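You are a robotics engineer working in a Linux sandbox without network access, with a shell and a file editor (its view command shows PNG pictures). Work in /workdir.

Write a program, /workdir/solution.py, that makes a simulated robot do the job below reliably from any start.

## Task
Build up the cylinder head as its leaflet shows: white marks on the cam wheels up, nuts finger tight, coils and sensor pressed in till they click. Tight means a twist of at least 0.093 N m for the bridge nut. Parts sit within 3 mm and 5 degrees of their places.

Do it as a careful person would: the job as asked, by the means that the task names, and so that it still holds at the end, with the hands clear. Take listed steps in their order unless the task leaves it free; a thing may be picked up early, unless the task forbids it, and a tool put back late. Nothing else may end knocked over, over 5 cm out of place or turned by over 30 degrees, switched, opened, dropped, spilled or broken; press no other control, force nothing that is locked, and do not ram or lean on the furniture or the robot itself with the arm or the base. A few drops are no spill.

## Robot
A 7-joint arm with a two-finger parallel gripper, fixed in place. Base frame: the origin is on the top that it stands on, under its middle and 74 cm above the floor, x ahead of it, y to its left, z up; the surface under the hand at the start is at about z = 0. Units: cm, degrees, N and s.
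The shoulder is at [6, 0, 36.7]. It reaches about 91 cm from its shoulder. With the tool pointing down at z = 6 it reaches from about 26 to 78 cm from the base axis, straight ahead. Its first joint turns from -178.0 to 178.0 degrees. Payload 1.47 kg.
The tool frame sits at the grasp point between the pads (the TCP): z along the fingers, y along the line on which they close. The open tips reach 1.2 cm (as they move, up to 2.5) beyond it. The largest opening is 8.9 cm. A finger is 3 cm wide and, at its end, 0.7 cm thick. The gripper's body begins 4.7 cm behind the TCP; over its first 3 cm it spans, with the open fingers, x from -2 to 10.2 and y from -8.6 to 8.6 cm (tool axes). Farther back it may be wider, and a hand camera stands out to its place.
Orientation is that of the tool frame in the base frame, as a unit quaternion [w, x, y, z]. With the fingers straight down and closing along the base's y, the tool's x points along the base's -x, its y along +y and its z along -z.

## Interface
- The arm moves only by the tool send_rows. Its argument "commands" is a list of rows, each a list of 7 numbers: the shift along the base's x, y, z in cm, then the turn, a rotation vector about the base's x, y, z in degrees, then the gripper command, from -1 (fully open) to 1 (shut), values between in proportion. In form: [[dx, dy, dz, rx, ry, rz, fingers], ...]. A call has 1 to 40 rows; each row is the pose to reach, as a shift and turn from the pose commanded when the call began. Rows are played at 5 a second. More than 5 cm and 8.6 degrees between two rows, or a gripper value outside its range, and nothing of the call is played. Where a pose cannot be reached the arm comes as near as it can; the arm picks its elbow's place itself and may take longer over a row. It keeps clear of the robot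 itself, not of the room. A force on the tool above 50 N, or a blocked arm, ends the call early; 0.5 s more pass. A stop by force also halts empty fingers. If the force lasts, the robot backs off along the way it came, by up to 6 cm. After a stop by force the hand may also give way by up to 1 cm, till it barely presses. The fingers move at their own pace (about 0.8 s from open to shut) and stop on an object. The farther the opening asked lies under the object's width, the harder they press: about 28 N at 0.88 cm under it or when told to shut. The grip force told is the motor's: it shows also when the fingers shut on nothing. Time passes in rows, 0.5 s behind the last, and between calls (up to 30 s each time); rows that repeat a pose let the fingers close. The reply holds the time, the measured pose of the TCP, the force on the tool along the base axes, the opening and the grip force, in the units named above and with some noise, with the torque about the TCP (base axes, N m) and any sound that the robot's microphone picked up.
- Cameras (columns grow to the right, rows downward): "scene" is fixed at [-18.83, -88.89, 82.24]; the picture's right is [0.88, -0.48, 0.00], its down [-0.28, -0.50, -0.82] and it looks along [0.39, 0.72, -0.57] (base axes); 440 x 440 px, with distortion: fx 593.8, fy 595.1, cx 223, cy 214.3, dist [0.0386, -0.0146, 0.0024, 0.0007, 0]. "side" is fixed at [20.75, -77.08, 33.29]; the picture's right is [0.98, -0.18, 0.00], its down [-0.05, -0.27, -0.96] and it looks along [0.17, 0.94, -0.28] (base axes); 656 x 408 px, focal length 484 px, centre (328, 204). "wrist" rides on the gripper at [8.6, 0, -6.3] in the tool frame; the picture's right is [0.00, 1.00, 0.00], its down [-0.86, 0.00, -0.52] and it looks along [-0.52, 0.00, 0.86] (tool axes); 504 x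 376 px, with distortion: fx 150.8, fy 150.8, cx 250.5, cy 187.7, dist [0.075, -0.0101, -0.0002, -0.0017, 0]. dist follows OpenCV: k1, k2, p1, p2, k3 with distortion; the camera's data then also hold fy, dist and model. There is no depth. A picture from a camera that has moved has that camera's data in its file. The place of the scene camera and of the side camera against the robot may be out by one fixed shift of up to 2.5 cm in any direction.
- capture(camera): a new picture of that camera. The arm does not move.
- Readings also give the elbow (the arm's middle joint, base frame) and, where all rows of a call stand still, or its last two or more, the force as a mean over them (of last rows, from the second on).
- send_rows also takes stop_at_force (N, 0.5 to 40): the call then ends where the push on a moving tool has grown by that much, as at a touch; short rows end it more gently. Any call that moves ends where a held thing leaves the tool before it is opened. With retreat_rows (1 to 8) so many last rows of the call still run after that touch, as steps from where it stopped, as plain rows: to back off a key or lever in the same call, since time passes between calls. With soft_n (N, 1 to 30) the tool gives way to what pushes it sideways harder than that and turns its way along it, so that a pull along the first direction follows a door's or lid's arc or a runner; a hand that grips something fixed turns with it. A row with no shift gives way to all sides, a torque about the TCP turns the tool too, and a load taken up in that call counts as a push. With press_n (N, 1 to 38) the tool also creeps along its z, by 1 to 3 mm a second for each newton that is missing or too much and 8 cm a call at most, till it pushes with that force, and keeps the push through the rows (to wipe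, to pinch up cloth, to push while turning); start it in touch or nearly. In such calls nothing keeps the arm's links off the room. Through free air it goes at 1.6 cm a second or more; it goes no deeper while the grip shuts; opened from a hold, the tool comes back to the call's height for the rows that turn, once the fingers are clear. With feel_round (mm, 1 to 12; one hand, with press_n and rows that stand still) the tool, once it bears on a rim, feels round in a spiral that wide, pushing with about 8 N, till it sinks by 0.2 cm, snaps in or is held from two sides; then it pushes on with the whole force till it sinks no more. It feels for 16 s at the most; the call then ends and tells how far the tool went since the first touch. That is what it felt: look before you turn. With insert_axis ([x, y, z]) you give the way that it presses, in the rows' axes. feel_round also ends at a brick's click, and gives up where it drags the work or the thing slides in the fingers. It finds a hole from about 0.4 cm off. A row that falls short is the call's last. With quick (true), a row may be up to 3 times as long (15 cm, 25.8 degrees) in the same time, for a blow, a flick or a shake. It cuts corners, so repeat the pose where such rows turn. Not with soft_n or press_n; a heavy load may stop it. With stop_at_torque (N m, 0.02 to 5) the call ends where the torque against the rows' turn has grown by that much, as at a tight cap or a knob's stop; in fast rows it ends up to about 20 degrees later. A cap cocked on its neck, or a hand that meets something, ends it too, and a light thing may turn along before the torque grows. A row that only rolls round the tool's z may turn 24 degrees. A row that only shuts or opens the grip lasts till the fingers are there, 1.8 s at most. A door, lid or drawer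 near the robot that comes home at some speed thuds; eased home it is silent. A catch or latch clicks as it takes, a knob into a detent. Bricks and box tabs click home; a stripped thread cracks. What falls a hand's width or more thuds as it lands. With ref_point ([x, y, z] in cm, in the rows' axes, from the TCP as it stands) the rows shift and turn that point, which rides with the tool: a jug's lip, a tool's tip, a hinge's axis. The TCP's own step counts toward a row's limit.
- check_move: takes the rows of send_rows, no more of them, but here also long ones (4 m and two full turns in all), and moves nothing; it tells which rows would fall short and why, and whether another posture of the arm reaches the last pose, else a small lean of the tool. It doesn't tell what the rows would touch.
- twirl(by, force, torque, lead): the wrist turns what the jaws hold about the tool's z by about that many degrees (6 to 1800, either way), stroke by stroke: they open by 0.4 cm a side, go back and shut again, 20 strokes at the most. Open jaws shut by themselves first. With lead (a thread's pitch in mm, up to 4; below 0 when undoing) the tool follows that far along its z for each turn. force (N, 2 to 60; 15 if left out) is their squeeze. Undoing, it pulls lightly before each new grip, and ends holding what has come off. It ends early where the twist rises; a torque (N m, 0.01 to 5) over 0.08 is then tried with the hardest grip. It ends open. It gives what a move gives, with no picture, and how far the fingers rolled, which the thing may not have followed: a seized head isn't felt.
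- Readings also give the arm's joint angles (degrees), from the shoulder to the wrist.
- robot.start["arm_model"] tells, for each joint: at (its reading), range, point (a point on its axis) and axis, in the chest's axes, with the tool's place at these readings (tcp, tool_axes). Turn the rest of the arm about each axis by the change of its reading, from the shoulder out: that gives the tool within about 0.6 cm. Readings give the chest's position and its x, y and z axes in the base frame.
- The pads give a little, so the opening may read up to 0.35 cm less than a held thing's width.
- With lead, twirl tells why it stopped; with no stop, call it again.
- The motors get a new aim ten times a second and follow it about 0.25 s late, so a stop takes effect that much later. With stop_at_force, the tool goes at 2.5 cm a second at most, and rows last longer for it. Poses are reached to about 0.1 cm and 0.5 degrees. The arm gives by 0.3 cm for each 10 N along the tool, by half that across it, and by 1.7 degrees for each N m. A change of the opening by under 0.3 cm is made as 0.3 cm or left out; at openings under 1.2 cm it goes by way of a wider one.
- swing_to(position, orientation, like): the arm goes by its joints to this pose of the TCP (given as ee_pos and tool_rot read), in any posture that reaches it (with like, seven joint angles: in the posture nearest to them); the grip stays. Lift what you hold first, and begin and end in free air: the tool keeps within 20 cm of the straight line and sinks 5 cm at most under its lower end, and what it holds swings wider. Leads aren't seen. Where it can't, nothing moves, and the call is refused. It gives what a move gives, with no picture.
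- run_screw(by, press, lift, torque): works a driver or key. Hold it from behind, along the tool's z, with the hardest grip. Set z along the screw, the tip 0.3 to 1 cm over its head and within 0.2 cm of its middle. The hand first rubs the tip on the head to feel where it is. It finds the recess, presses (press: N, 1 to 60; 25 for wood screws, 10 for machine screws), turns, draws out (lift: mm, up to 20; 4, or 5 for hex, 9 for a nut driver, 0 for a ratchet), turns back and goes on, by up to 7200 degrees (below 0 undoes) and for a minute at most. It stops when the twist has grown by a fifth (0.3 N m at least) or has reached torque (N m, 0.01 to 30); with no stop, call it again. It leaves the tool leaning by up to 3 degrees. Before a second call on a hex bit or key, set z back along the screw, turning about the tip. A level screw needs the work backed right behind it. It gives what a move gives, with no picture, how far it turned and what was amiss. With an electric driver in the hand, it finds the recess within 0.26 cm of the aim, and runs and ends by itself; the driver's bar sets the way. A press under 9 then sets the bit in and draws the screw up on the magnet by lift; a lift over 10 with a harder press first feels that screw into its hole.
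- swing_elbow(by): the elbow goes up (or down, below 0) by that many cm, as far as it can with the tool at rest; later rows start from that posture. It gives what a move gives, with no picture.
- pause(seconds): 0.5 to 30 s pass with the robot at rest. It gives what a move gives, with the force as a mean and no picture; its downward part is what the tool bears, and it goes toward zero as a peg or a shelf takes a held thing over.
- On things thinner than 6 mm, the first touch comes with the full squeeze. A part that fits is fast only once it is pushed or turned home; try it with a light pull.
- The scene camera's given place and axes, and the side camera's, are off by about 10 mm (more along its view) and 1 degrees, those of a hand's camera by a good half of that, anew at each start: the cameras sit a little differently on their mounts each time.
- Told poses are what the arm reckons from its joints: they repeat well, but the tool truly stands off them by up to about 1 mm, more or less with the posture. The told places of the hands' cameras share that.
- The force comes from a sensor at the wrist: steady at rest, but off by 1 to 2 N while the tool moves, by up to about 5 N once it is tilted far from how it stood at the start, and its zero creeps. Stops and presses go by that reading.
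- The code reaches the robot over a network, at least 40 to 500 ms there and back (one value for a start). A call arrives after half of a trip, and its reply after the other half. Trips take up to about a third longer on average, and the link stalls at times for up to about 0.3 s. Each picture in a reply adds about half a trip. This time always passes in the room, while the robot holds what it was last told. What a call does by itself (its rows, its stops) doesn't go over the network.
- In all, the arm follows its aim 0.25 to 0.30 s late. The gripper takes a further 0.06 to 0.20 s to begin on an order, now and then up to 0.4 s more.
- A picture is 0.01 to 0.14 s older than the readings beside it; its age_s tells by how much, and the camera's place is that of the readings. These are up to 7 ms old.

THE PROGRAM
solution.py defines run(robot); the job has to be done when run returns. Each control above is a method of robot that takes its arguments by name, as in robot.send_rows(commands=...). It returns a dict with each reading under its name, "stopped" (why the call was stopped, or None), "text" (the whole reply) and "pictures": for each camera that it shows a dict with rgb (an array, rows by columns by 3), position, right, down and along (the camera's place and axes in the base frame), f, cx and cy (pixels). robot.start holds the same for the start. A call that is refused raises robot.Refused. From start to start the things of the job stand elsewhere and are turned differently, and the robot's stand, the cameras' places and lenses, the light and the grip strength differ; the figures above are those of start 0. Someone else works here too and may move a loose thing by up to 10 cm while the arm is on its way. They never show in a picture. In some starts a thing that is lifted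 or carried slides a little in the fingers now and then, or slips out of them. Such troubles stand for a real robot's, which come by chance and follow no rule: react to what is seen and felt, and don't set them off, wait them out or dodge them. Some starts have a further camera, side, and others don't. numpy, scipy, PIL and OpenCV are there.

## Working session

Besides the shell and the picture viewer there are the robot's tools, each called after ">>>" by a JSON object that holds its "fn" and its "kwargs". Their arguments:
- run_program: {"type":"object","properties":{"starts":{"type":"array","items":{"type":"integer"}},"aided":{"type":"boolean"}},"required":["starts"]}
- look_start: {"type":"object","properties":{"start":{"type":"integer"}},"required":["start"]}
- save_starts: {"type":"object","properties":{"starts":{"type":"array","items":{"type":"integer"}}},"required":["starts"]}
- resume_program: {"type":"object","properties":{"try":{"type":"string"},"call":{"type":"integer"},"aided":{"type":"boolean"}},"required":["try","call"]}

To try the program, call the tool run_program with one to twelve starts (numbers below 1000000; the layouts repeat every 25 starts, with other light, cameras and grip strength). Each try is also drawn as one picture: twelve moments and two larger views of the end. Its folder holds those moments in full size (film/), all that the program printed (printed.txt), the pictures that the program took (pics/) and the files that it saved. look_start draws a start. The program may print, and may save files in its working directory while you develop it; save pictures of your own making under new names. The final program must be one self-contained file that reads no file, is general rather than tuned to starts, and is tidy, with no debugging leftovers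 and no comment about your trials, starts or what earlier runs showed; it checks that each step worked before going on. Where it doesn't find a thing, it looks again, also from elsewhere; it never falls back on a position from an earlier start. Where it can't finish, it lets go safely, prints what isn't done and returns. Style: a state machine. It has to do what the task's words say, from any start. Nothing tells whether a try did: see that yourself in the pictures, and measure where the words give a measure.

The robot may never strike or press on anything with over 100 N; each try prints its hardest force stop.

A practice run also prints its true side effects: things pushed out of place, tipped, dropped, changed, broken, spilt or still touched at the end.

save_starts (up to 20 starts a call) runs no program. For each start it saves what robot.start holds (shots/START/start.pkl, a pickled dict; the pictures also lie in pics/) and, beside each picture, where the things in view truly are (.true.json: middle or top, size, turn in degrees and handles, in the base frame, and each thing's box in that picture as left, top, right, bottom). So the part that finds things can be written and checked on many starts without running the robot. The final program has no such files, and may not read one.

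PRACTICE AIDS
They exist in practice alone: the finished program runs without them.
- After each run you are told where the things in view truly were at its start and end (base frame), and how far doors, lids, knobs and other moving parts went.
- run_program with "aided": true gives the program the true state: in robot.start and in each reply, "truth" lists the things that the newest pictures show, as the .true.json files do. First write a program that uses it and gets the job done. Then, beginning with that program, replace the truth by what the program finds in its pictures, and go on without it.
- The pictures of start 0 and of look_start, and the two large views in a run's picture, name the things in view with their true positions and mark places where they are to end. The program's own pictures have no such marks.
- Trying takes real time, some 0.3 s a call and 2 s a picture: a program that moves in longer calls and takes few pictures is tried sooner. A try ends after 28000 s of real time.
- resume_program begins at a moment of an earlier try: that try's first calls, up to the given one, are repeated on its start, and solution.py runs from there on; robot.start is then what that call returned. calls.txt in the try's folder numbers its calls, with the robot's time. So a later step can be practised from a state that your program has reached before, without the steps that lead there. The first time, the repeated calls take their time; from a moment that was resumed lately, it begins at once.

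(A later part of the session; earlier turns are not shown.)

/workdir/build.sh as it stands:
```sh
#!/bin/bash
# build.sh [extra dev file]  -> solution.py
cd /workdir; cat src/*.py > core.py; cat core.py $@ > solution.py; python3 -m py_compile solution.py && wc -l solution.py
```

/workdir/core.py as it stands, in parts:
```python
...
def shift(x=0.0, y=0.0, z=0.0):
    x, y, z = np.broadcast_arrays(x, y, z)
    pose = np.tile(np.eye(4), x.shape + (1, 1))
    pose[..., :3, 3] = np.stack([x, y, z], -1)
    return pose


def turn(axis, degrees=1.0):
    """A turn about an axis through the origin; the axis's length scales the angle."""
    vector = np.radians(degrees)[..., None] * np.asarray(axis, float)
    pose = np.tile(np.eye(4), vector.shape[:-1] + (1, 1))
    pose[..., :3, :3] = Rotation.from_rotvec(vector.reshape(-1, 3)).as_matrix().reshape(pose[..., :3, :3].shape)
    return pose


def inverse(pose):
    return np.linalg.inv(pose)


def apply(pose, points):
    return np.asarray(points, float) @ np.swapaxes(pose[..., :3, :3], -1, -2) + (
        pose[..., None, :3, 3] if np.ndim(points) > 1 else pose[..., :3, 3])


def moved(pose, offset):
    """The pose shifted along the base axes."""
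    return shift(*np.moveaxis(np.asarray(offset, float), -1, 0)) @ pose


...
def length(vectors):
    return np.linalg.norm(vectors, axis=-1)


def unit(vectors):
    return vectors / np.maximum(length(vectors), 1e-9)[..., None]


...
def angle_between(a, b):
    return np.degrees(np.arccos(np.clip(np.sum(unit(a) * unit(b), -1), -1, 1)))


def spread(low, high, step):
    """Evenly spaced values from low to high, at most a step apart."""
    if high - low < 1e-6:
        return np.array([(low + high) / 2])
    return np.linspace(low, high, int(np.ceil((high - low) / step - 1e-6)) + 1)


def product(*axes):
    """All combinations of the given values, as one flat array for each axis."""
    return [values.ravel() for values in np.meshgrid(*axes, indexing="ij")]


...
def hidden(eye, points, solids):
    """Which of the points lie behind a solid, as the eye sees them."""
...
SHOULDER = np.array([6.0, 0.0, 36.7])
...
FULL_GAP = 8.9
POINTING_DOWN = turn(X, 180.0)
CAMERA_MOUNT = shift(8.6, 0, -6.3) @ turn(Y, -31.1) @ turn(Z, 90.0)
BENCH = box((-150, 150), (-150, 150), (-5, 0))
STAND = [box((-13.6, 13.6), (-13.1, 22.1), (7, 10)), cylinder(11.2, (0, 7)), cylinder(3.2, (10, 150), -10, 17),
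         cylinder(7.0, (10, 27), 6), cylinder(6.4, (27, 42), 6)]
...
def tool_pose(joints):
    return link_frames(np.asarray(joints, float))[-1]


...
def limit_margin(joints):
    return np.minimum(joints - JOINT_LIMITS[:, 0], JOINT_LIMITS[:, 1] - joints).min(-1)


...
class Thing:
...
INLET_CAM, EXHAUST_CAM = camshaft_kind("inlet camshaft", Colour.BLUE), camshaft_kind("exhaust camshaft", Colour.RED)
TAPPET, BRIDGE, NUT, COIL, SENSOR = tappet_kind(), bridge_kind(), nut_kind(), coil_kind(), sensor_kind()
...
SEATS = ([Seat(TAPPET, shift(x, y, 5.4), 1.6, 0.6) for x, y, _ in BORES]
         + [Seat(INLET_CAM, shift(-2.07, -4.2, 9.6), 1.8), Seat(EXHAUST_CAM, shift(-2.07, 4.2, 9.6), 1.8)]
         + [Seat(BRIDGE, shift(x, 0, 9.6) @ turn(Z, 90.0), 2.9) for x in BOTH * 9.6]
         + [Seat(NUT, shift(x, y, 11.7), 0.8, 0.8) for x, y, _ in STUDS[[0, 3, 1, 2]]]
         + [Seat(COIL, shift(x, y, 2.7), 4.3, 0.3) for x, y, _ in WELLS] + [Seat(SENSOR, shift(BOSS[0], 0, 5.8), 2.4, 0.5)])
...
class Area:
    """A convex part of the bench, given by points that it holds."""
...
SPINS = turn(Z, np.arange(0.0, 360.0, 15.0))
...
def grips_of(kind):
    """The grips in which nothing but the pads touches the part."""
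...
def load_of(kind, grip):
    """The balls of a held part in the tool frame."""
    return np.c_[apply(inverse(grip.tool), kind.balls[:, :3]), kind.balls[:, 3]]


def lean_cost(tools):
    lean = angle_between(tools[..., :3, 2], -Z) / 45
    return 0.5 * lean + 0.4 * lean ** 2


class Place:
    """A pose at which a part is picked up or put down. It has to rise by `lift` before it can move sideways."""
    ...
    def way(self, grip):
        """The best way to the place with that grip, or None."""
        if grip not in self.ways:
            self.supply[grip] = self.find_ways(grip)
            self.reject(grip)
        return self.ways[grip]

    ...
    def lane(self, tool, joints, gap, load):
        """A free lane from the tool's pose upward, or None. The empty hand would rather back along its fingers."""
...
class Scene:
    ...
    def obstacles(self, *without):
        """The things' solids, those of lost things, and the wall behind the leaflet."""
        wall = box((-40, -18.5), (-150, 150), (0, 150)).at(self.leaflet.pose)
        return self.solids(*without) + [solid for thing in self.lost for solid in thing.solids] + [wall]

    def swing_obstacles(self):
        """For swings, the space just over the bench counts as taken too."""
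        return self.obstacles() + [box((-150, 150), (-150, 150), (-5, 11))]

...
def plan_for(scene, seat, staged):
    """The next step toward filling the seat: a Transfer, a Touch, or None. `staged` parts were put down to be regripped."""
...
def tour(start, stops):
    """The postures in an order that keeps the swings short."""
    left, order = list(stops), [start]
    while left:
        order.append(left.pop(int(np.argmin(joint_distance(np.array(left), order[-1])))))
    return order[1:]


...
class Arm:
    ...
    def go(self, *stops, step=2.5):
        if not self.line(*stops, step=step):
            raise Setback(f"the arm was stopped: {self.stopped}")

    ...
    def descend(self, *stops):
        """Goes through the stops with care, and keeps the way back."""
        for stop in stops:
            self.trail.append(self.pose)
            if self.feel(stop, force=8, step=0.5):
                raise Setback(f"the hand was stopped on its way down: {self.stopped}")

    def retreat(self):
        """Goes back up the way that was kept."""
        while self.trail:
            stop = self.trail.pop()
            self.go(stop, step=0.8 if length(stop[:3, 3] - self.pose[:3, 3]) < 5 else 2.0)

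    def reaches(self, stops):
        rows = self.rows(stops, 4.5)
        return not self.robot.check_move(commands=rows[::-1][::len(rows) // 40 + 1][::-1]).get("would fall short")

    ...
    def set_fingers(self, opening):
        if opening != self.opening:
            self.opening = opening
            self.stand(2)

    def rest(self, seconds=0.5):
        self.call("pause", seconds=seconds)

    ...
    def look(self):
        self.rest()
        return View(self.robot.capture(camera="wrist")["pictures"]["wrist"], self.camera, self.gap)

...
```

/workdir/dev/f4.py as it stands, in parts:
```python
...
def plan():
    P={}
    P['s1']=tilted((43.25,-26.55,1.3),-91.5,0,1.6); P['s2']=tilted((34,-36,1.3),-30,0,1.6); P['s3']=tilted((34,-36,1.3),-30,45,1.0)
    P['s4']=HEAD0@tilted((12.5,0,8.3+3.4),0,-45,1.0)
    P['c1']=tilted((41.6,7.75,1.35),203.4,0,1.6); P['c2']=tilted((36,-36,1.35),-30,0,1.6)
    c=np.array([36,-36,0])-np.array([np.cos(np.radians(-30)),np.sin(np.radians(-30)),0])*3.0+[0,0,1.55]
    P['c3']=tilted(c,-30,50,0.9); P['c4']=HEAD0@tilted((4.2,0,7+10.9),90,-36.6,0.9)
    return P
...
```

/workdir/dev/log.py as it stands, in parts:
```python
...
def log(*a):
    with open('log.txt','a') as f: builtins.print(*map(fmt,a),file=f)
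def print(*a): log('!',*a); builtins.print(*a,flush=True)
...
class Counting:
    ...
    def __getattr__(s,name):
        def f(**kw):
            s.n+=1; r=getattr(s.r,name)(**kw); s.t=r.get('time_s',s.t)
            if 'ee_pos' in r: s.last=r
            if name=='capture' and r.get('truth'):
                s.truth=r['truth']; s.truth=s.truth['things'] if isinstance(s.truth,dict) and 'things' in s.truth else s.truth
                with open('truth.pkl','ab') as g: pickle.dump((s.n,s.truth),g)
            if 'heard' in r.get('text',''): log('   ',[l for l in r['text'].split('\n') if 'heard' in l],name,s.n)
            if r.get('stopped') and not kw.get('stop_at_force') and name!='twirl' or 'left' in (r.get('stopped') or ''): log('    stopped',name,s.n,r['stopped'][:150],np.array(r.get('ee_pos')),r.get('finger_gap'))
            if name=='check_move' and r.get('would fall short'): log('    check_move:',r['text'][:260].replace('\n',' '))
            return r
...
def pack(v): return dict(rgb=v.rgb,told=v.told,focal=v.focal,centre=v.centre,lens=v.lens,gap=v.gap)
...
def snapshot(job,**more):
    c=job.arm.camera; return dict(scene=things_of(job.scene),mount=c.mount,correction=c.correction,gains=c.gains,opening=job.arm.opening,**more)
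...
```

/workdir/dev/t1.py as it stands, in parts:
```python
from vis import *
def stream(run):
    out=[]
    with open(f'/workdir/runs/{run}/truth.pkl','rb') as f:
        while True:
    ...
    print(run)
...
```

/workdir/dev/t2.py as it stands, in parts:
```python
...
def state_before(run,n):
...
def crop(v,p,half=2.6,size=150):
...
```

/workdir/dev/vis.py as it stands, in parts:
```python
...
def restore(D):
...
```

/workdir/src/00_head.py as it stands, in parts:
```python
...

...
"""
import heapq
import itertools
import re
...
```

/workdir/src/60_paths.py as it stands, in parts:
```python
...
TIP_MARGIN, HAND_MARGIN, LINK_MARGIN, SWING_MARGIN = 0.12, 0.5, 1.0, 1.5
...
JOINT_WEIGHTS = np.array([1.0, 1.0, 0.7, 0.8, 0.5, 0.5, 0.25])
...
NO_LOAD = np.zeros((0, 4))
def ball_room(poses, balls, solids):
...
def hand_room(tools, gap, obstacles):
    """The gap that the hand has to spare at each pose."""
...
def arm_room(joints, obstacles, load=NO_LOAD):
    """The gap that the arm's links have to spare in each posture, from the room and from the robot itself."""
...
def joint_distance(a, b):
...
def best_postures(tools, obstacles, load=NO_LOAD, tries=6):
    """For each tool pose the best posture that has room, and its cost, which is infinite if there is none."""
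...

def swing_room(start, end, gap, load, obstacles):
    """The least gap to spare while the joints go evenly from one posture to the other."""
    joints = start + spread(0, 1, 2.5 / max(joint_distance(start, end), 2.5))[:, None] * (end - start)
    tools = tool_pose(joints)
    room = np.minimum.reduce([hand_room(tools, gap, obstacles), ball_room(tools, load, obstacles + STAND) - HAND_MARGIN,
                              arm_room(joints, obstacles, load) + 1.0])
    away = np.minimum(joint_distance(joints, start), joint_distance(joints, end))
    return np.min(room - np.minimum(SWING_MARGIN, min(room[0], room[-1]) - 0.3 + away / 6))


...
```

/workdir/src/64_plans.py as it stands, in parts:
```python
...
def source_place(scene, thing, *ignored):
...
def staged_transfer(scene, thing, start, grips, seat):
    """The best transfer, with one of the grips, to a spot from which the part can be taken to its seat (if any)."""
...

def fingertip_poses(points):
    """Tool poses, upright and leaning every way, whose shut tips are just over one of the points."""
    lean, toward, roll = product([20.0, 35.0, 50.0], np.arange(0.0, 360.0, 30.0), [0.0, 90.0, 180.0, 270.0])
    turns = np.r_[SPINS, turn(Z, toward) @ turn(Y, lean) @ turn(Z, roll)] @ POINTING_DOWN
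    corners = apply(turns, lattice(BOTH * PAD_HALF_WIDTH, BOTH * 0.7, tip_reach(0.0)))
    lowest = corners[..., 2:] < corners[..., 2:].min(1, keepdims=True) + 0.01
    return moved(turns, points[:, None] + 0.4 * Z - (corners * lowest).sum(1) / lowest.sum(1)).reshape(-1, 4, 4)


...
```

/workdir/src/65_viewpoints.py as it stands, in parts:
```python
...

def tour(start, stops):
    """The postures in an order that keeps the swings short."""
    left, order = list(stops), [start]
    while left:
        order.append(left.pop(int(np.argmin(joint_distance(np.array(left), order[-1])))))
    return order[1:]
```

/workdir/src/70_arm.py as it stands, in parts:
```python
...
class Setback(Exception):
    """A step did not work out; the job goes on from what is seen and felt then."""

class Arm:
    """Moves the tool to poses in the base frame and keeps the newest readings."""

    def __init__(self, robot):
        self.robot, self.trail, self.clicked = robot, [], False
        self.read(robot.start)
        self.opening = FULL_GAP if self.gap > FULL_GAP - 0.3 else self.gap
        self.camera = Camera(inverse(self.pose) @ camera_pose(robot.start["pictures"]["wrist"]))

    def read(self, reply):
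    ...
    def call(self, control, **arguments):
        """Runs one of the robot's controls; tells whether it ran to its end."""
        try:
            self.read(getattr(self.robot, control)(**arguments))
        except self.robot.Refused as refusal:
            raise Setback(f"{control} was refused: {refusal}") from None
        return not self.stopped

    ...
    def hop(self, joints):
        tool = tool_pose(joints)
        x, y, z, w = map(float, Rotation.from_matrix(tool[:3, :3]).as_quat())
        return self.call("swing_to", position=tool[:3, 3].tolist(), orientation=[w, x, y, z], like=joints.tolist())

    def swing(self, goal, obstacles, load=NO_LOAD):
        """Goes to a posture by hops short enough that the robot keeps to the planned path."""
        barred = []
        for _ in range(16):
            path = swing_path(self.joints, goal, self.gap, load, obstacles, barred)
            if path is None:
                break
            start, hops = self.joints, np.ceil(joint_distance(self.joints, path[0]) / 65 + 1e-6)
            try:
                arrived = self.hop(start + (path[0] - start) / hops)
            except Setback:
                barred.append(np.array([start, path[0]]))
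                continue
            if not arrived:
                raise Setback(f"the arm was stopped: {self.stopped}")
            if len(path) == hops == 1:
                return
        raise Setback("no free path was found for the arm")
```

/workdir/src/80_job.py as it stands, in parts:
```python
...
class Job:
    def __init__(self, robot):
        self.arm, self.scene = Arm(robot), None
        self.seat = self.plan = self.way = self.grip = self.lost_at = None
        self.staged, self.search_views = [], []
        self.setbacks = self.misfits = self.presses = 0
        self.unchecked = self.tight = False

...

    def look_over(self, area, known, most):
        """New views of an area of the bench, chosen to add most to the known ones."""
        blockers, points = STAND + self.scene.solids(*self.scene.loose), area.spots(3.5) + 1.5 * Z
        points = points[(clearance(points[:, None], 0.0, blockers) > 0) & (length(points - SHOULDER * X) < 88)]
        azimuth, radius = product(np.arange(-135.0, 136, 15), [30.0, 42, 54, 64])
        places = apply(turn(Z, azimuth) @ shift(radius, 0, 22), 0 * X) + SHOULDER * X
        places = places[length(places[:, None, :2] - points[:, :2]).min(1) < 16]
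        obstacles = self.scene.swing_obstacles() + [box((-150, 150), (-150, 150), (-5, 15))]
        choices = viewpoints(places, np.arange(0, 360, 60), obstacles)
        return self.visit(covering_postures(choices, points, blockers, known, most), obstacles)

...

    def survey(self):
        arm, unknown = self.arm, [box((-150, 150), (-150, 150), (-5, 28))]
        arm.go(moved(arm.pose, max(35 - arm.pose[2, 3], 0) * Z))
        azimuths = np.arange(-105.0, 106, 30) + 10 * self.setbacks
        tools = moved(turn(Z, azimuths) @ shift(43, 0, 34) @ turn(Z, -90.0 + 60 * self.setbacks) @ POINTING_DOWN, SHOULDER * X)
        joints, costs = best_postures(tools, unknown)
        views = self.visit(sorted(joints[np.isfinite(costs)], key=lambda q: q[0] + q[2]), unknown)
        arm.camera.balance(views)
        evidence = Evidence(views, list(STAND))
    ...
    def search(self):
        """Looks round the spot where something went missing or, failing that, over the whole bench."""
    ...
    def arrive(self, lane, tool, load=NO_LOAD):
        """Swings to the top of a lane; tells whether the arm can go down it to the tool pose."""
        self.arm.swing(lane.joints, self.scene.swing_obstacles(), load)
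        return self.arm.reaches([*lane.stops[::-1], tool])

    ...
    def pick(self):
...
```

View /workdir/v/a.png

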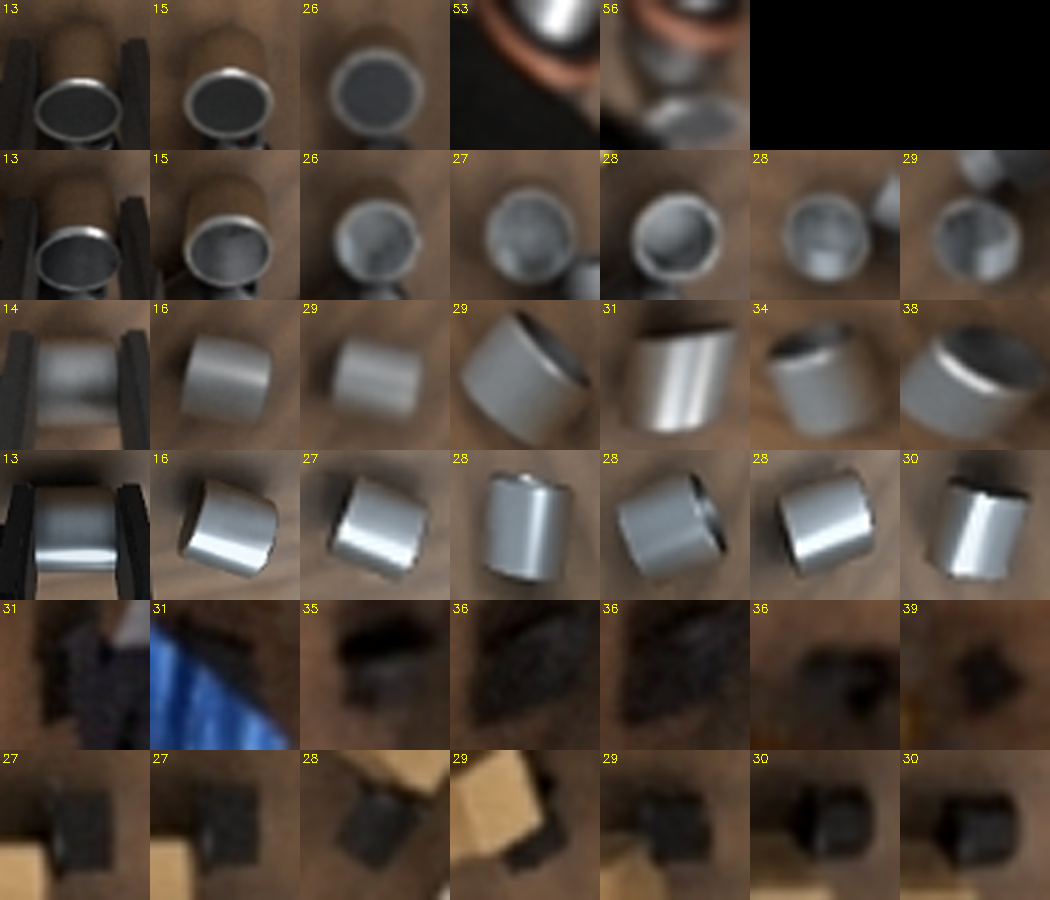

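```bash
cd /workdir; grep -n -E "^!|stopped|push|top|touch|dragged|pressed|lowered" runs/017_start9/log.txt | cut -c1-150 | tail -42; tail -25 runs/017_start9/log.txt | cut -c1-150
```

```text
185:  lowered True 0.16 [-4.00 -0.30 -4.30] 2.00
203:  lowered True 0.09 [-1.80 -1.50 -3.70] 3.75
221:  lowered True 0.05 [-1.00 -1.50 2.40] 2.00
239:  lowered True 2.79 [-0.70 0.20 -0.20] 2.00
240:  pressed {} 2.00 [0.04 0.02] [-2.20 2.30 1.60] None
241:  pressed {'feel_round': 5} -0.05 [0.01 0.14] [5.20 -10.50 9.10] None
259:  lowered True 0.15 [-0.90 -1.00 1.60] 1.32
282:  lowered True 0.25 [-0.40 -1.60 2.40] 1.32
305:  lowered True 0.37 [-0.40 -0.70 2.00] 1.32
328:  lowered True 0.37 [-0.90 -0.80 2.10] 1.49
351:  lowered True 3.78 [-3.00 -2.60 0.20] 3.00
352:  pressed {} 3.17 [-0.04 0.04] [-3.60 -2.40 0.30] None
353:  pressed {'feel_round': 5} 0.14 [-0.09 0.11] [-0.80 -2.80 9.20] None
355:  top -0.47 [-0.10 -0.30 1.40]
356:  push 18 [0.25 0.34 -0.44] [-0.80 -0.90 3.70] False
357:  push 32 [0.32 0.36 -0.47] [0.10 -0.60 4.00] False
359:  push None [0.56 0.62 -0.64] [-7.70 -12.30 46.1] True
374:  down [0.03 -0.03 0.24] stopped in row 9: the force on the tool changed by as much as was asked; the commanded pose now lies on the row's line, a
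389:  lowered True 3.75 [-1.80 -2.50 0.50] 2.92
390:  pressed {} 3.26 [-0.12 0.03] [-2.80 -2.60 0.10] None
391:  pressed {'feel_round': 5} 0.14 [-0.37 -0.33] [0.40 5.50 6.40] None
393:  top -0.45 [-0.80 -0.30 1.00]
394:  push 18 [0.29 0.22 -0.46] [-0.40 -0.40 1.80] False
396:  push 32 [0.50 0.40 -0.56] [-2.20 -1.00 2.90] True
405:  touch [0.02 -0.00 -0.46] [-1.50 -1.70 2.90]
406:  dragged [4.97 -4.92 -1.49] [-1.90 -1.30 2.00] None
407:! drag: the sensor was drawn out, to be gripped
417:  touch [-0.03 0.02 -0.75] [-1.70 -1.70 3.00]
418:  dragged [4.88 -4.92 -0.76] [-2.60 -0.60 5.80] None
419:! drag: the sensor was drawn out, to be gripped
433:! carry: no free path was found for the arm
437:! carry: no free path was found for the arm
441:! carry: no free path was found for the arm
445:! carry: no free path was found for the arm
449:! carry: no free path was found for the arm
453:! carry: no free path was found for the arm
457:! carry: no free path was found for the arm
461:! carry: no free path was found for the arm
465:! carry: no free path was found for the arm
469:! carry: no free path was found for the arm
473:! carry: no free path was found for the arm
476:! Not fitted: sensor
  hand now 1272 0.56 0.65 [-0.06 0.00 -0.07] 2.75 2.57 
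! carry: no free path was found for the arm
RECOVER #1288 t2660 cpu82 m212
CARRY #1289 t2668 cpu82 m212
  hand now 1291 0.55 0.64 [-0.08 0.00 -0.06] 2.75 2.57 
! carry: no free path was found for the arm
RECOVER #1307 t2669 cpu82 m212
CARRY #1308 t2677 cpu82 m212
  hand now 1310 0.54 0.66 [-0.08 0.00 -0.04] 2.62 2.57 
! carry: no free path was found for the arm
RECOVER #1326 t2679 cpu82 m212
CARRY #1327 t2686 cpu82 m212
  hand now 1329 0.56 0.55 [-0.01 0.01 0.02] -0.56 2.57 
! carry: no free path was found for the arm
RECOVER #1345 t2688 cpu83 m212
CARRY #1346 t2696 cpu83 m212
  hand now 1348 0.57 0.64 [-0.06 0.00 -0.07] 2.74 2.57 
! carry: no free path was found for the arm
RECOVER #1364 t2697 cpu83 m212
CARRY #1365 t2705 cpu83 m212
  hand now 1367 0.55 0.65 [-0.09 0.01 -0.05] 2.67 2.57 
! carry: no free path was found for the arm
FINISH #1383 t2706 cpu83 m212
  hand now 1385 0.55 0.65 [-0.09 0.01 -0.05] 2.74 2.57 
! Not fitted: sensor
```

```bash
cd /workdir/dev; cat > t3.py <<'E'
from t2 import *
rows=[]
for run in ('017_start3','017_start9','017_start0'):
    sc,cam=restore(state_before(run,500)); c=[]
    for k,(n,T) in enumerate(stream(run)):
        for t in T:
            if t['name'].endswith('bridge') :
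                v=kth(run,k,cam); w=v.eye-t['centre']
                if length(w)>30: continue
                ax=apply(turn(Z,t['yaw']),X); side=abs(unit(w)@np.cross(Z,ax))
                im=crop(v,t['centre'],9,300)
                if im is not None: c.append((-side/length(w),im))
    c.sort(key=lambda x:x[0]); print(len(c),[t for t in T if 'bridge' in t['name']][:1])
    rows.append(np.concatenate([x[1] for x in c[:8:2]]+[np.zeros((300,300,3),np.uint8)]*(4-len(c[:8:2])),1))
Image.fromarray(np.concatenate(rows)).save('/workdir/v/a.png')
E
python3 t3.py | cut -c1-260
```

```text
79 [{'name': 'bearing bridge', 'centre': [25.3, 30.0, 10.7], 'size': [2.0, 15.2, 2.1], 'yaw': 92.0, 'tilt': 0, 'foot_top_z': [9.6, 11.7]}]
83 [{'name': 'bearing bridge', 'centre': [28.0, 34.6, 10.7], 'size': [2.0, 15.2, 2.1], 'yaw': -90.0, 'tilt': 0, 'foot_top_z': [9.6, 11.7]}]
49 [{'name': 'bearing bridge', 'centre': [28.0, 10.5, 10.7], 'size': [2.0, 15.2, 2.1], 'yaw': 89.0, 'tilt': 0, 'foot_top_z': [9.6, 11.7]}]
```

View /workdir/v/a.png

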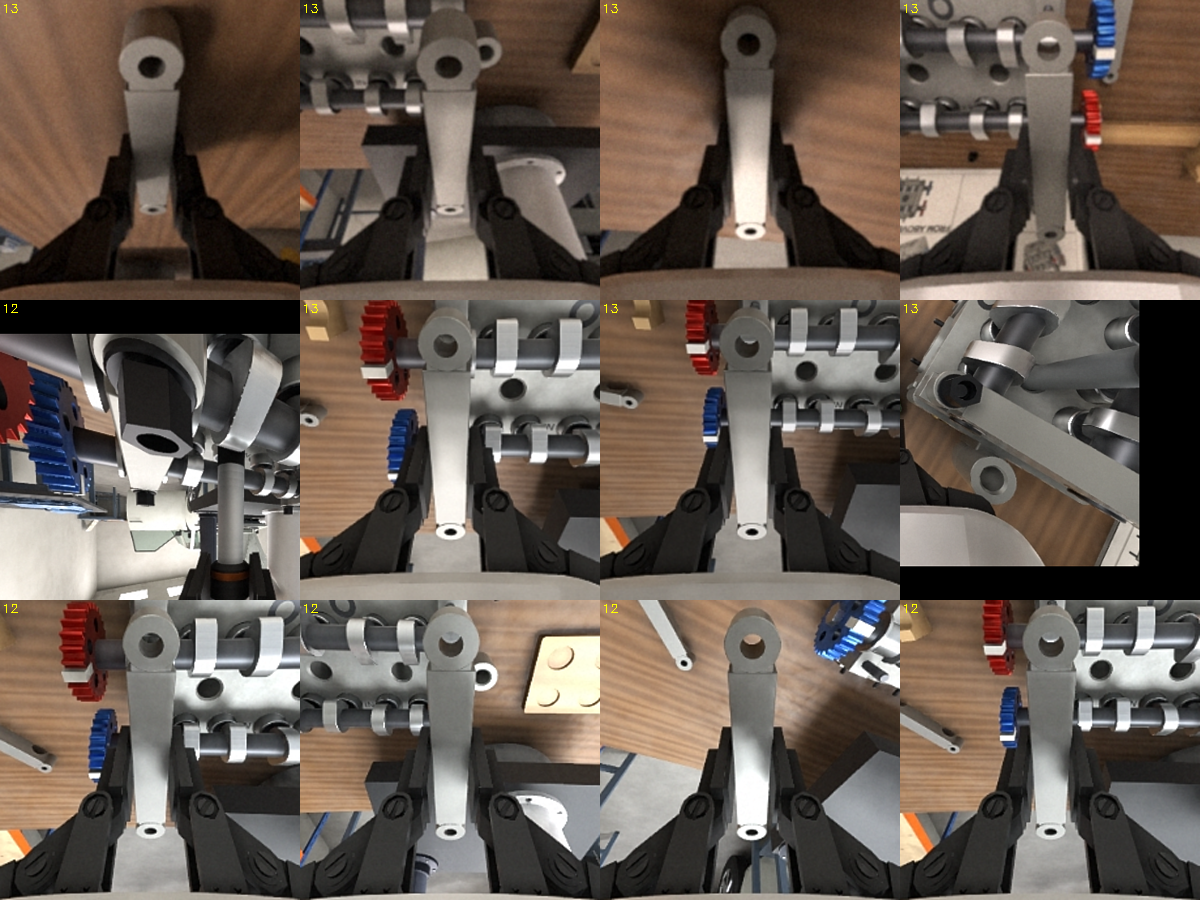

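```bash
cd /workdir; python3 - <<'E'
import re
p='src/60_paths.py'; s=open(p).read()
a=s.index('def swing_room(')
s=s[:a]+'''def posture_room(joints, gap, load, obstacles):
    """The gap that the hand, its load and the arm have to spare in each posture."""
    tools = tool_pose(joints)
    return np.minimum.reduce([hand_room(tools, gap, obstacles), ball_room(tools, load, obstacles + STAND) - HAND_MARGIN,
                              arm_room(joints, obstacles, load) + 1.0])


def swing_is_free(start, end, gap, load, obstacles):
    """Whether there is room while the joints go evenly from one posture to the other."""
    joints = start + spread(0, 1, 2.5 / max(joint_distance(start, end), 2.5))[:, None] * (end - start)
    room = posture_room(joints, gap, load, obstacles)
    away = np.minimum(joint_distance(joints, start), joint_distance(joints, end))
    return np.all(room > np.minimum(SWING_MARGIN, min(room[0], room[-1]) - 0.3 + away / 6))


@lru_cache(maxsize=None)
def high_postures():
    """Postures high over the bench, which lead from any side of it to any other."""
    azimuth, radius, height = product(np.arange(-135.0, 136, 22.5), [32.0, 45.0], [30.0, 42.0])
    tools = moved(turn(Z, azimuth) @ shift(radius, 0, height) @ POINTING_DOWN, SHOULDER * X)
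    joints, costs = best_postures(tools, [])
    return joints[np.isfinite(costs)]


def waypoints(start, goal, gap, load, obstacles):
    """Postures with room to pass through, high ones and ones scattered round the direct way, nearest first."""
    random, high = np.random.default_rng(0), high_postures().copy()
    share = joint_distance(high, start) / (joint_distance(high, start) + joint_distance(high, goal))
    high[:, 6] = start[6] + share * (goal[6] - start[6])
    scattered = (start + random.uniform(-0.3, 1.3, (500, 1)).clip(0, 1) * (goal - start)
                 + random.uniform(5, 28, (500, 1)) * random.normal(size=(500, 7)) / JOINT_WEIGHTS.clip(0.5))
    nodes = np.r_[high, scattered[(limit_margin(scattered) > 4) & (scattered[:, 3] > 33)]]
    room = posture_room(nodes, gap, load, obstacles)
    detour = joint_distance(nodes, start) + joint_distance(nodes, goal) + 60 * (np.arange(len(nodes)) >= len(high)) - 5 * room
    return nodes[np.argsort(np.where(room > SWING_MARGIN, detour, np.inf))[:min(np.sum(room > SWING_MARGIN), 220)]]


def swing_path(start, goal, gap, load, obstacles, barred=()):
    """A chain of postures to the goal with room between each two, or None. `barred` are swings that are ruled out.

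    Chains are grown from both ends till two of them meet, and the corners of the result are cut.
    """
    def free(a, b):
        return (all(joint_distance(np.array([a, b]), swing).max() > 3 for swing in barred)
                and swing_is_free(a, b, gap, load, obstacles))

    def grow(chains, node, outward):
        for chain in sorted(chains, key=lambda chain: joint_distance(chain[-1], node))[:2] + chains[:len(chains) > 2]:
            if free(*[chain[-1], node][::outward]):
                chains.append(chain + [node])
                return chains[-1]
        return None

    if free(start, goal):
        return [goal]
    from_start, from_goal = [[start]], [[goal]]
    for node in waypoints(start, goal, gap, load, obstacles):
        there, back = grow(from_start, node, 1), grow(from_goal, node, -1)
        if there and back:
            chain, path = there[1:] + back[-2::-1], [start]
            while chain:
                farthest = next((k for k in range(len(chain) - 1, 0, -1) if free(path[-1], chain[k])), 0)
                path, chain = path + [chain[farthest]], chain[farthest + 1:]
            return path[1:]
    return None
'''
open(p,'w').write(s)
p='src/00_head.py'; s=open(p).read(); s=s.replace('import heapq\n',''); open(p,'w').write(s)
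p='src/70_arm.py'; s=open(p).read()
a=s.index('    def swing(self')
s=s[:a]+'''    def swing(self, goal, obstacles, load=NO_LOAD):
        """Goes to a posture by hops short enough that the robot keeps to the planned path; tells whether it found one."""
        barred = []
        for longest in (65, 45, 30, 30):
            path = swing_path(self.joints, goal, self.gap, load, obstacles, barred)
            if path is None:
                break
            try:
                for end in path:
                    start = self.joints
                    for share in spread(0, 1, longest / max(joint_distance(start, end), longest))[1:]:
                        self.hop(start + share * (end - start))
                return True
            except Refusal:
                barred += [np.array([self.joints, end])] * (longest < 65)
        return False
'''
s=s.replace('''        return self.call("swing_to", position=tool[:3, 3].tolist(), orientation=[w, x, y, z], like=joints.tolist())
''','''        if not self.call("swing_to", position=tool[:3, 3].tolist(), orientation=[w, x, y, z], like=joints.tolist()):
            raise Setback(f"the arm was stopped: {self.stopped}")
''')
s=s.replace('''class Arm:''','''class Refusal(Setback):
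    """The robot would not make a move."""


class Arm:''').replace('raise Setback(f"{control} was refused','raise Refusal(f"{control} was refused')
open(p,'w').write(s)
E
./build.sh dev/log.py; cat dev/w1.py
```

```text
2267 solution.py
from vis import *
import os
def state_before(run,n): 
    k=max(int(f.split('state')[-1][:-4]) for f in glob.glob(f'/workdir/runs/{run}/state*.pkl') if int(f.split('state')[-1][:-4])<=n)
    return restore(pickle.load(open(f'/workdir/runs/{run}/state{k}.pkl','rb')))
if __name__=='__main__':
  for s,n in ((0,843),(1,1004),(4,410),(5,1097),(7,472),(9,1177)):
    sc,cam=state_before(f'017_start{s}',n); seat=next(x for x in SEATS if x not in sc.fitted); p=plan_for(sc,seat,[])
    a,b=p.start.way(p.grip),p.end.way(p.grip); sc.loose.remove(p.thing); load=load_of(p.thing.kind,p.grip); obs=sc.swing_obstacles()
    q,goal=a.loaded.joints,b.loaded.joints; print(s,p.thing.kind.name,round(p.cost,2),'\n from',q.round(),'\n to  ',goal.round(),tool_pose(goal)[:3,3],'room',swing_room(q,q,p.grip.width,load,obs),swing_room(goal,goal,p.grip.width,load,obs))
    for _ in range(8):
        path=swing_path(q,goal,p.grip.width,load,obs)
        if path is None: print('  none'); break
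        hops=np.ceil(joint_distance(q,path[0])/65+1e-6); q=q+(path[0]-q)/hops; print('  ',len(path),hops,q.round())
        if len(path)==hops==1: break
```

```bash
cd /workdir; python3 - <<'E'
p='src/80_job.py'; s=open(p).read()
a=s.index('        views = []\n        for joints in tour'); b=s.index('    def look_over')
s=s[:a]+'''        return [self.arm.look() for joints in tour(self.arm.joints, stops) if self.arm.swing(joints, obstacles)]

'''+s[b:]
s=s.replace('''        self.arm.swing(lane.joints, self.scene.swing_obstacles(), load)
        return self.arm.reaches([*lane.stops[::-1], tool])''','''        return self.arm.swing(lane.joints, self.scene.swing_obstacles(), load) and self.arm.reaches([*lane.stops[::-1], tool])''')
open(p,'w').write(s)
p='dev/log.py'; s=open(p).read()
s=s.replace("""if r.get('stopped') and not kw.get('stop_at_force') and name!='twirl' or 'left' in (r.get('stopped') or ''):""","""if re.search('left the|limit|block',r.get('stopped') or '') or r.get('stopped') and not kw.get('stop_at_force') and not kw.get('feel_round') and name!='twirl':""")
s=s.replace("""            s.n+=1; r=getattr(s.r,name)(**kw); s.t=r.get('time_s',s.t)
""","""            try: r=getattr(s.r,name)(**kw)
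            except s.Refused as e: log('    refused',name,str(e)[:170]); raise
            s.n+=1; s.t=r.get('time_s',s.t)
""")
open(p,'w').write(s)
E
./build.sh dev/log.py; cd dev; cat > w2.py <<'E'
from w1 import *
for s,n in ((0,843),(1,1004),(4,410),(5,1097),(7,472),(7,900),(9,1177),(2,500),(6,1030),(3,825)):
    sc,cam=state_before(f'017_start{s}',n); seat=next(x for x in SEATS if x not in sc.fitted); p=plan_for(sc,seat,[])
    if not isinstance(p,Transfer): print(s,p); continue
    a,b=p.start.way(p.grip),p.end.way(p.grip); sc.loose.remove(p.thing); load=load_of(p.thing.kind,p.grip); obs=sc.swing_obstacles()
    q,goal=a.loaded.joints,b.loaded.joints; print(s,p.thing.kind.name,round(p.cost,2),b.tool[:3,3],'\n from',q.round(),'\n to  ',goal.round())
    t=time.time(); path=swing_path(q,goal,p.grip.width,load,obs); print('  ',round(time.time()-t,2),'s',None if path is None else [(x.round().tolist(),tool_pose(x)[:3,3].round().tolist()) for x in path[:-1]])
E
OMP_NUM_THREADS=1 python3 w2.py
```

```text
2259 solution.py
0 nut 2.81 [21.37 10.39 15.44] 
 from [-70. -33.  -0. 169.  -0.  45. -54.] 
 to   [ 81. -19. -38. 154. 163. -42. 102.]
   0.01 s []
1 nut 2.85 [24.86 -3.74 15.44] 
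 from [ 89.   4.   0. 134.   0.  42. -90.] 
 to   [ 38. -17. -40. 153. 163. -42. -62.]
   0.01 s []
4 tappet 2.69 [23.72  8.92  9.74] 
 from [-27. -17.  -0. 155.  -0.  42. -72.] 
 to   [ 157.   18. -139.  152. -163.  -43.  109.]
   0.09 s [([-5.0, -28.0, 4.0, 148.0, 2.0, 60.0, -48.0], [38.0, -0.0, 30.0])]
5 sensor 3.91 [28.   15.35 10.94] 
 from [ 95.  17.   1. 114.  -0.  64.   0.] 
 to   [ -27.   38.    0.  153. -114.  -70.  -11.]
   0.62 s [([48.0, 17.0, 17.0, 127.0, -67.0, -11.0, 2.0], [20.0, 57.0, 26.0]), ([9.0, 32.0, 10.0, 137.0, -77.0, -53.0, -6.0], [38.0, 36.0, 22.0])]
7 tappet 2.19 [29.15 15.61  9.74] 
 from [  73.   32. -126.  156. -146.  -50.  156.] 
 to   [ 34. -28.   0. 164.   0.  44. -78.]
   0.11 s [([50.0, -31.0, -4.0, 130.0, -2.0, 81.0, -28.0], [29.0, 23.0, 42.0])]
7 nut 2.81 [18.98 10.45 15.44] 
 from [  1. -11.  -1. 151.  -0.  40. -88.] 
 to   [ 80. -22. -32. 158. 163. -42. -94.]
   0.01 s []
9 sensor 4.88 [ 2.46 44.3   3.23] 
 from [ 54. -34. -30. 164. 162. -34. -96.] 
 to   [100.   7. -12. 130.  23.  47. 157.]
   0.01 s []
2 tappet 3.47 [40.81  4.58 10.18] 
 from [-14.  53.  -0.  68.   6.  29. -10.] 
 to   [ 26.   8.  10. 138. 129. -41. -57.]
   0.01 s []
6 nut 1.16 [34.62 19.54 15.44] 
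 from [-44.  26.   0. 103.  -0.  51.  18.] 
 to   [ 34. -12.  -0. 152.  -0.  40. -86.]
   0.09 s [([1.0, -6.0, -22.0, 108.0, -2.0, 78.0, -34.0], [48.0, -17.0, 42.0])]
3 nut 1.12 [31.95 30.4  15.44] 
 from [ -6. -11.   0. 152.   0.  40. -62.] 
 to   [  48.   -2.    1.  142.    0.   40. -102.]
   0.0 s []
```

```bash
cd /workdir; python3 - <<'E'
p='src/64_plans.py'; s=open(p).read()
old=s[s.index('def fingertip_poses'):s.index('    corners = apply(turns')]
new='''def tool_turns():
    """The tool pointing down, turned every way, upright and leaning."""
    lean, toward, roll = product([20.0, 35.0, 50.0], np.arange(0.0, 360.0, 30.0), [0.0, 90.0, 180.0, 270.0])
    return np.r_[SPINS, turn(Z, toward) @ turn(Y, lean) @ turn(Z, roll)] @ POINTING_DOWN


def fingertip_poses(points):
    """Tool poses whose shut tips are just over one of the points."""
    turns = tool_turns()
'''
s=s.replace(old,new); open(p,'w').write(s)
p='src/65_viewpoints.py'; s=open(p).read()
s=s.replace('''def tour(''','''def close_viewpoints(scene, thing, focus, direction):
    """Tool poses, with their lanes, that show a point of a loose thing from that direction, the nearest first."""
    place, turns = Place(thing.kind, thing.pose, scene.obstacles(thing)), tool_turns()
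    solids = place.obstacles + place.own + [BENCH]
    seen = apply(inverse(turns @ CAMERA_MOUNT), -direction) - apply(inverse(turns @ CAMERA_MOUNT), 0 * X)
    turns = turns[(np.abs(seen[:, 0]) < 0.8 * seen[:, 2]) & (seen[:, 1] > -0.75 * seen[:, 2]) & (seen[:, 1] < 0.3 * seen[:, 2])]
    for distance in (9.0, 11.0, 14.0, 18.0):
        eye = focus + distance * direction
        tools = moved(turns, eye - (turns @ CAMERA_MOUNT)[:, :3, 3])
        tools = tools[hand_room(tools, FULL_GAP, solids) > 1.0]
        if len(tools) and not hidden(eye, focus[None] + 0.3 * direction, place.obstacles + STAND)[0]:
            joints, costs = best_postures(tools, solids)
            for k in np.argsort(costs + lean_cost(tools))[:min(np.isfinite(costs).sum(), 3)]:
                lane = place.lane(tools[k], joints[k], FULL_GAP, NO_LOAD)
                if lane:
                    yield tools[k], lane


def tour(''')
open(p,'w').write(s)
p='src/80_job.py'; s=open(p).read()
s=s.replace('''    def survey(self):''','''    def look_closely(self, thing, focus, directions):
        """Close views of a point of a loose thing, from those of the directions that can be had."""
        arm, views = self.arm, []
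        arm.set_fingers(FULL_GAP)
        for direction in directions:
            for tool, lane in itertools.islice(close_viewpoints(self.scene, thing, focus, direction), 3):
                if self.arrive(lane, tool):
                    arm.descend(*lane.stops[-2::-1], tool)
                    views.append(arm.look())
                    arm.retreat()
                    break
        return views

    def survey(self):''')
open(p,'w').write(s)
E
cat > dev/x_drop.py <<'E'

def run(robot):
    robot=Counting(robot); job=Job(robot); arm=job.arm
    rng=np.random.default_rng(int(os.getcwd().split('start')[-1]))
    try: job.survey()
    except Setback: job.setbacks=1; job.survey()
    sc=job.scene; k=0
    for kind in (TAPPET,NUT,BRIDGE,TAPPET,NUT,INLET_CAM if rng.random()<.5 else EXHAUST_CAM,BRIDGE,TAPPET,NUT):
        try:
            parts=sorted(sc.parts(kind),key=lambda t:abs(length(t.middle-SHOULDER*X)-42))
            if not parts: continue
            thing=parts[0]; plan=job.plan=staged_transfer(sc,thing,source_place(sc,thing),[g for g in grips_of(kind) if g.fits],None)
            if plan is None: continue
            job.setbacks=1; job.pick(); way=plan.end.way(plan.grip)
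            if not job.arrive(way.loaded,way.tool,load_of(kind,job.grip)): log('noarrive')
            big=kind.size>5
            T=moved(arm.pose,-rng.uniform(0,6 if not big else 4)*Z)@turn(Y,rng.uniform(-1,1)*(15 if big else 60))@turn(X,rng.uniform(-1,1)*(20 if big else 10))
            if not arm.reaches([T]): T=arm.pose
            top=arm.pose; arm.go(T); at=apply(arm.pose@inverse(job.grip.tool),kind.middle); tilt=angle_between(arm.pose[:3,2],-Z)
            arm.set_fingers(FULL_GAP); job.grip=None; arm.rest(3.0); arm.go(moved(top,6*Z)); v=arm.look()
            name={TAPPET:'bucket tappet',NUT:'bridge nut',BRIDGE:'bearing bridge'}.get(kind,kind.name)
            def new(): return [t for t in robot.truth if t['name']==name and all(length(o.middle-t['centre'])>1.2 for o in sc.parts(kind)+sc.lost)]
            far=[v]; T=new()
            area=Area([at],14)
            if not T or kind.size<3:
                for j in range(2):
                    far+=job.look_over(area,far,2); T=new() or T
                    if T: break
            if not T: log('drop',kind.name,at,'not seen'); continue
            t=T[0]; log('drop',kind.name,at,tilt,'->',t['centre'],t['tilt'],t['yaw'],length((t['centre']-at)[:2]))
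            c=np.array(t['centre']); yaw=t['yaw']+90*(kind is BRIDGE)
            pose=turn(Z,float(yaw)); pose=moved(pose,c-apply(pose,kind.middle)); thing=Thing(kind,pose,kind.rests[0])
            focus=c if kind not in (INLET_CAM,EXHAUST_CAM) else apply(pose,[-11.5,0,0])
            az=yaw+np.array([0,90,180,270.])+(rng.uniform(0,90) if kind.size<3 else 0)
            views=job.look_closely(thing,focus,[Z,*apply(turn(Z,az),unit(np.array([1,0,1.])))])
            pickle.dump(snapshot(job,views=[pack(v) for v in views],far=[pack(v) for v in far],truth=(new() or [t])[0],kind=kind.name),open(f'drop{k}.pkl','wb')); k+=1
            log('   views',[round(length(v.eye-focus)) for v in views],robot.t)
            sc.lost.append(thing)
        except Setback as e:
            log('setback',e)
            with suppress(Setback):
                arm.set_fingers(FULL_GAP); job.grip=None; arm.retreat()
E
./build.sh dev/log.py dev/x_drop.py; cd dev; cat > w3.py <<'E'
from w1 import *
sc,cam=state_before('017_start2',100)
for t in sc.parts(NUT)+sc.parts(TAPPET)[:3]:
    t0=time.time(); out=[]
    for d in [Z,*apply(turn(Z,np.array([0,90,180,270.])),unit(np.array([1,0,1.])))]:
        r=next(close_viewpoints(sc,t,t.middle,d),None); out.append(r and (round(length((r[0]@CAMERA_MOUNT)[:3,3]-t.middle)),round(angle_between(r[0][:3,2],-Z))))
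    print(t.kind.name,t.middle,out,round(time.time()-t0,2))
E
OMP_NUM_THREADS=1 python3 w3.py
```

```text
2337 solution.py
nut [55.87  2.58  0.46] [(11, 0), (9, 35), (9, 35), (18, 0), (9, 35)] 0.15
nut [51.32 -2.67  0.46] [(11, 0), (11, 20), (11, 35), None, (11, 35)] 0.17
nut [ 83.8  -12.27   0.46] [(11, 20), None, (14, 20), (9, 50), (14, 20)] 0.15
nut [ 57.34 -38.67   0.46] [(9, 0), (9, 20), (9, 20), (9, 20), (9, 20)] 0.07
tappet [45.42 -7.75  1.3 ] [(9, 0), (9, 35), None, (18, 0), (11, 50)] 0.16
tappet [54.39 -6.15  1.3 ] [(11, 0), (9, 20), (9, 35), (9, 35), (9, 35)] 0.12
tappet [53.84  7.07  1.3 ] [(11, 0), (9, 20), (9, 50), (14, 0), (9, 50)] 0.14
```

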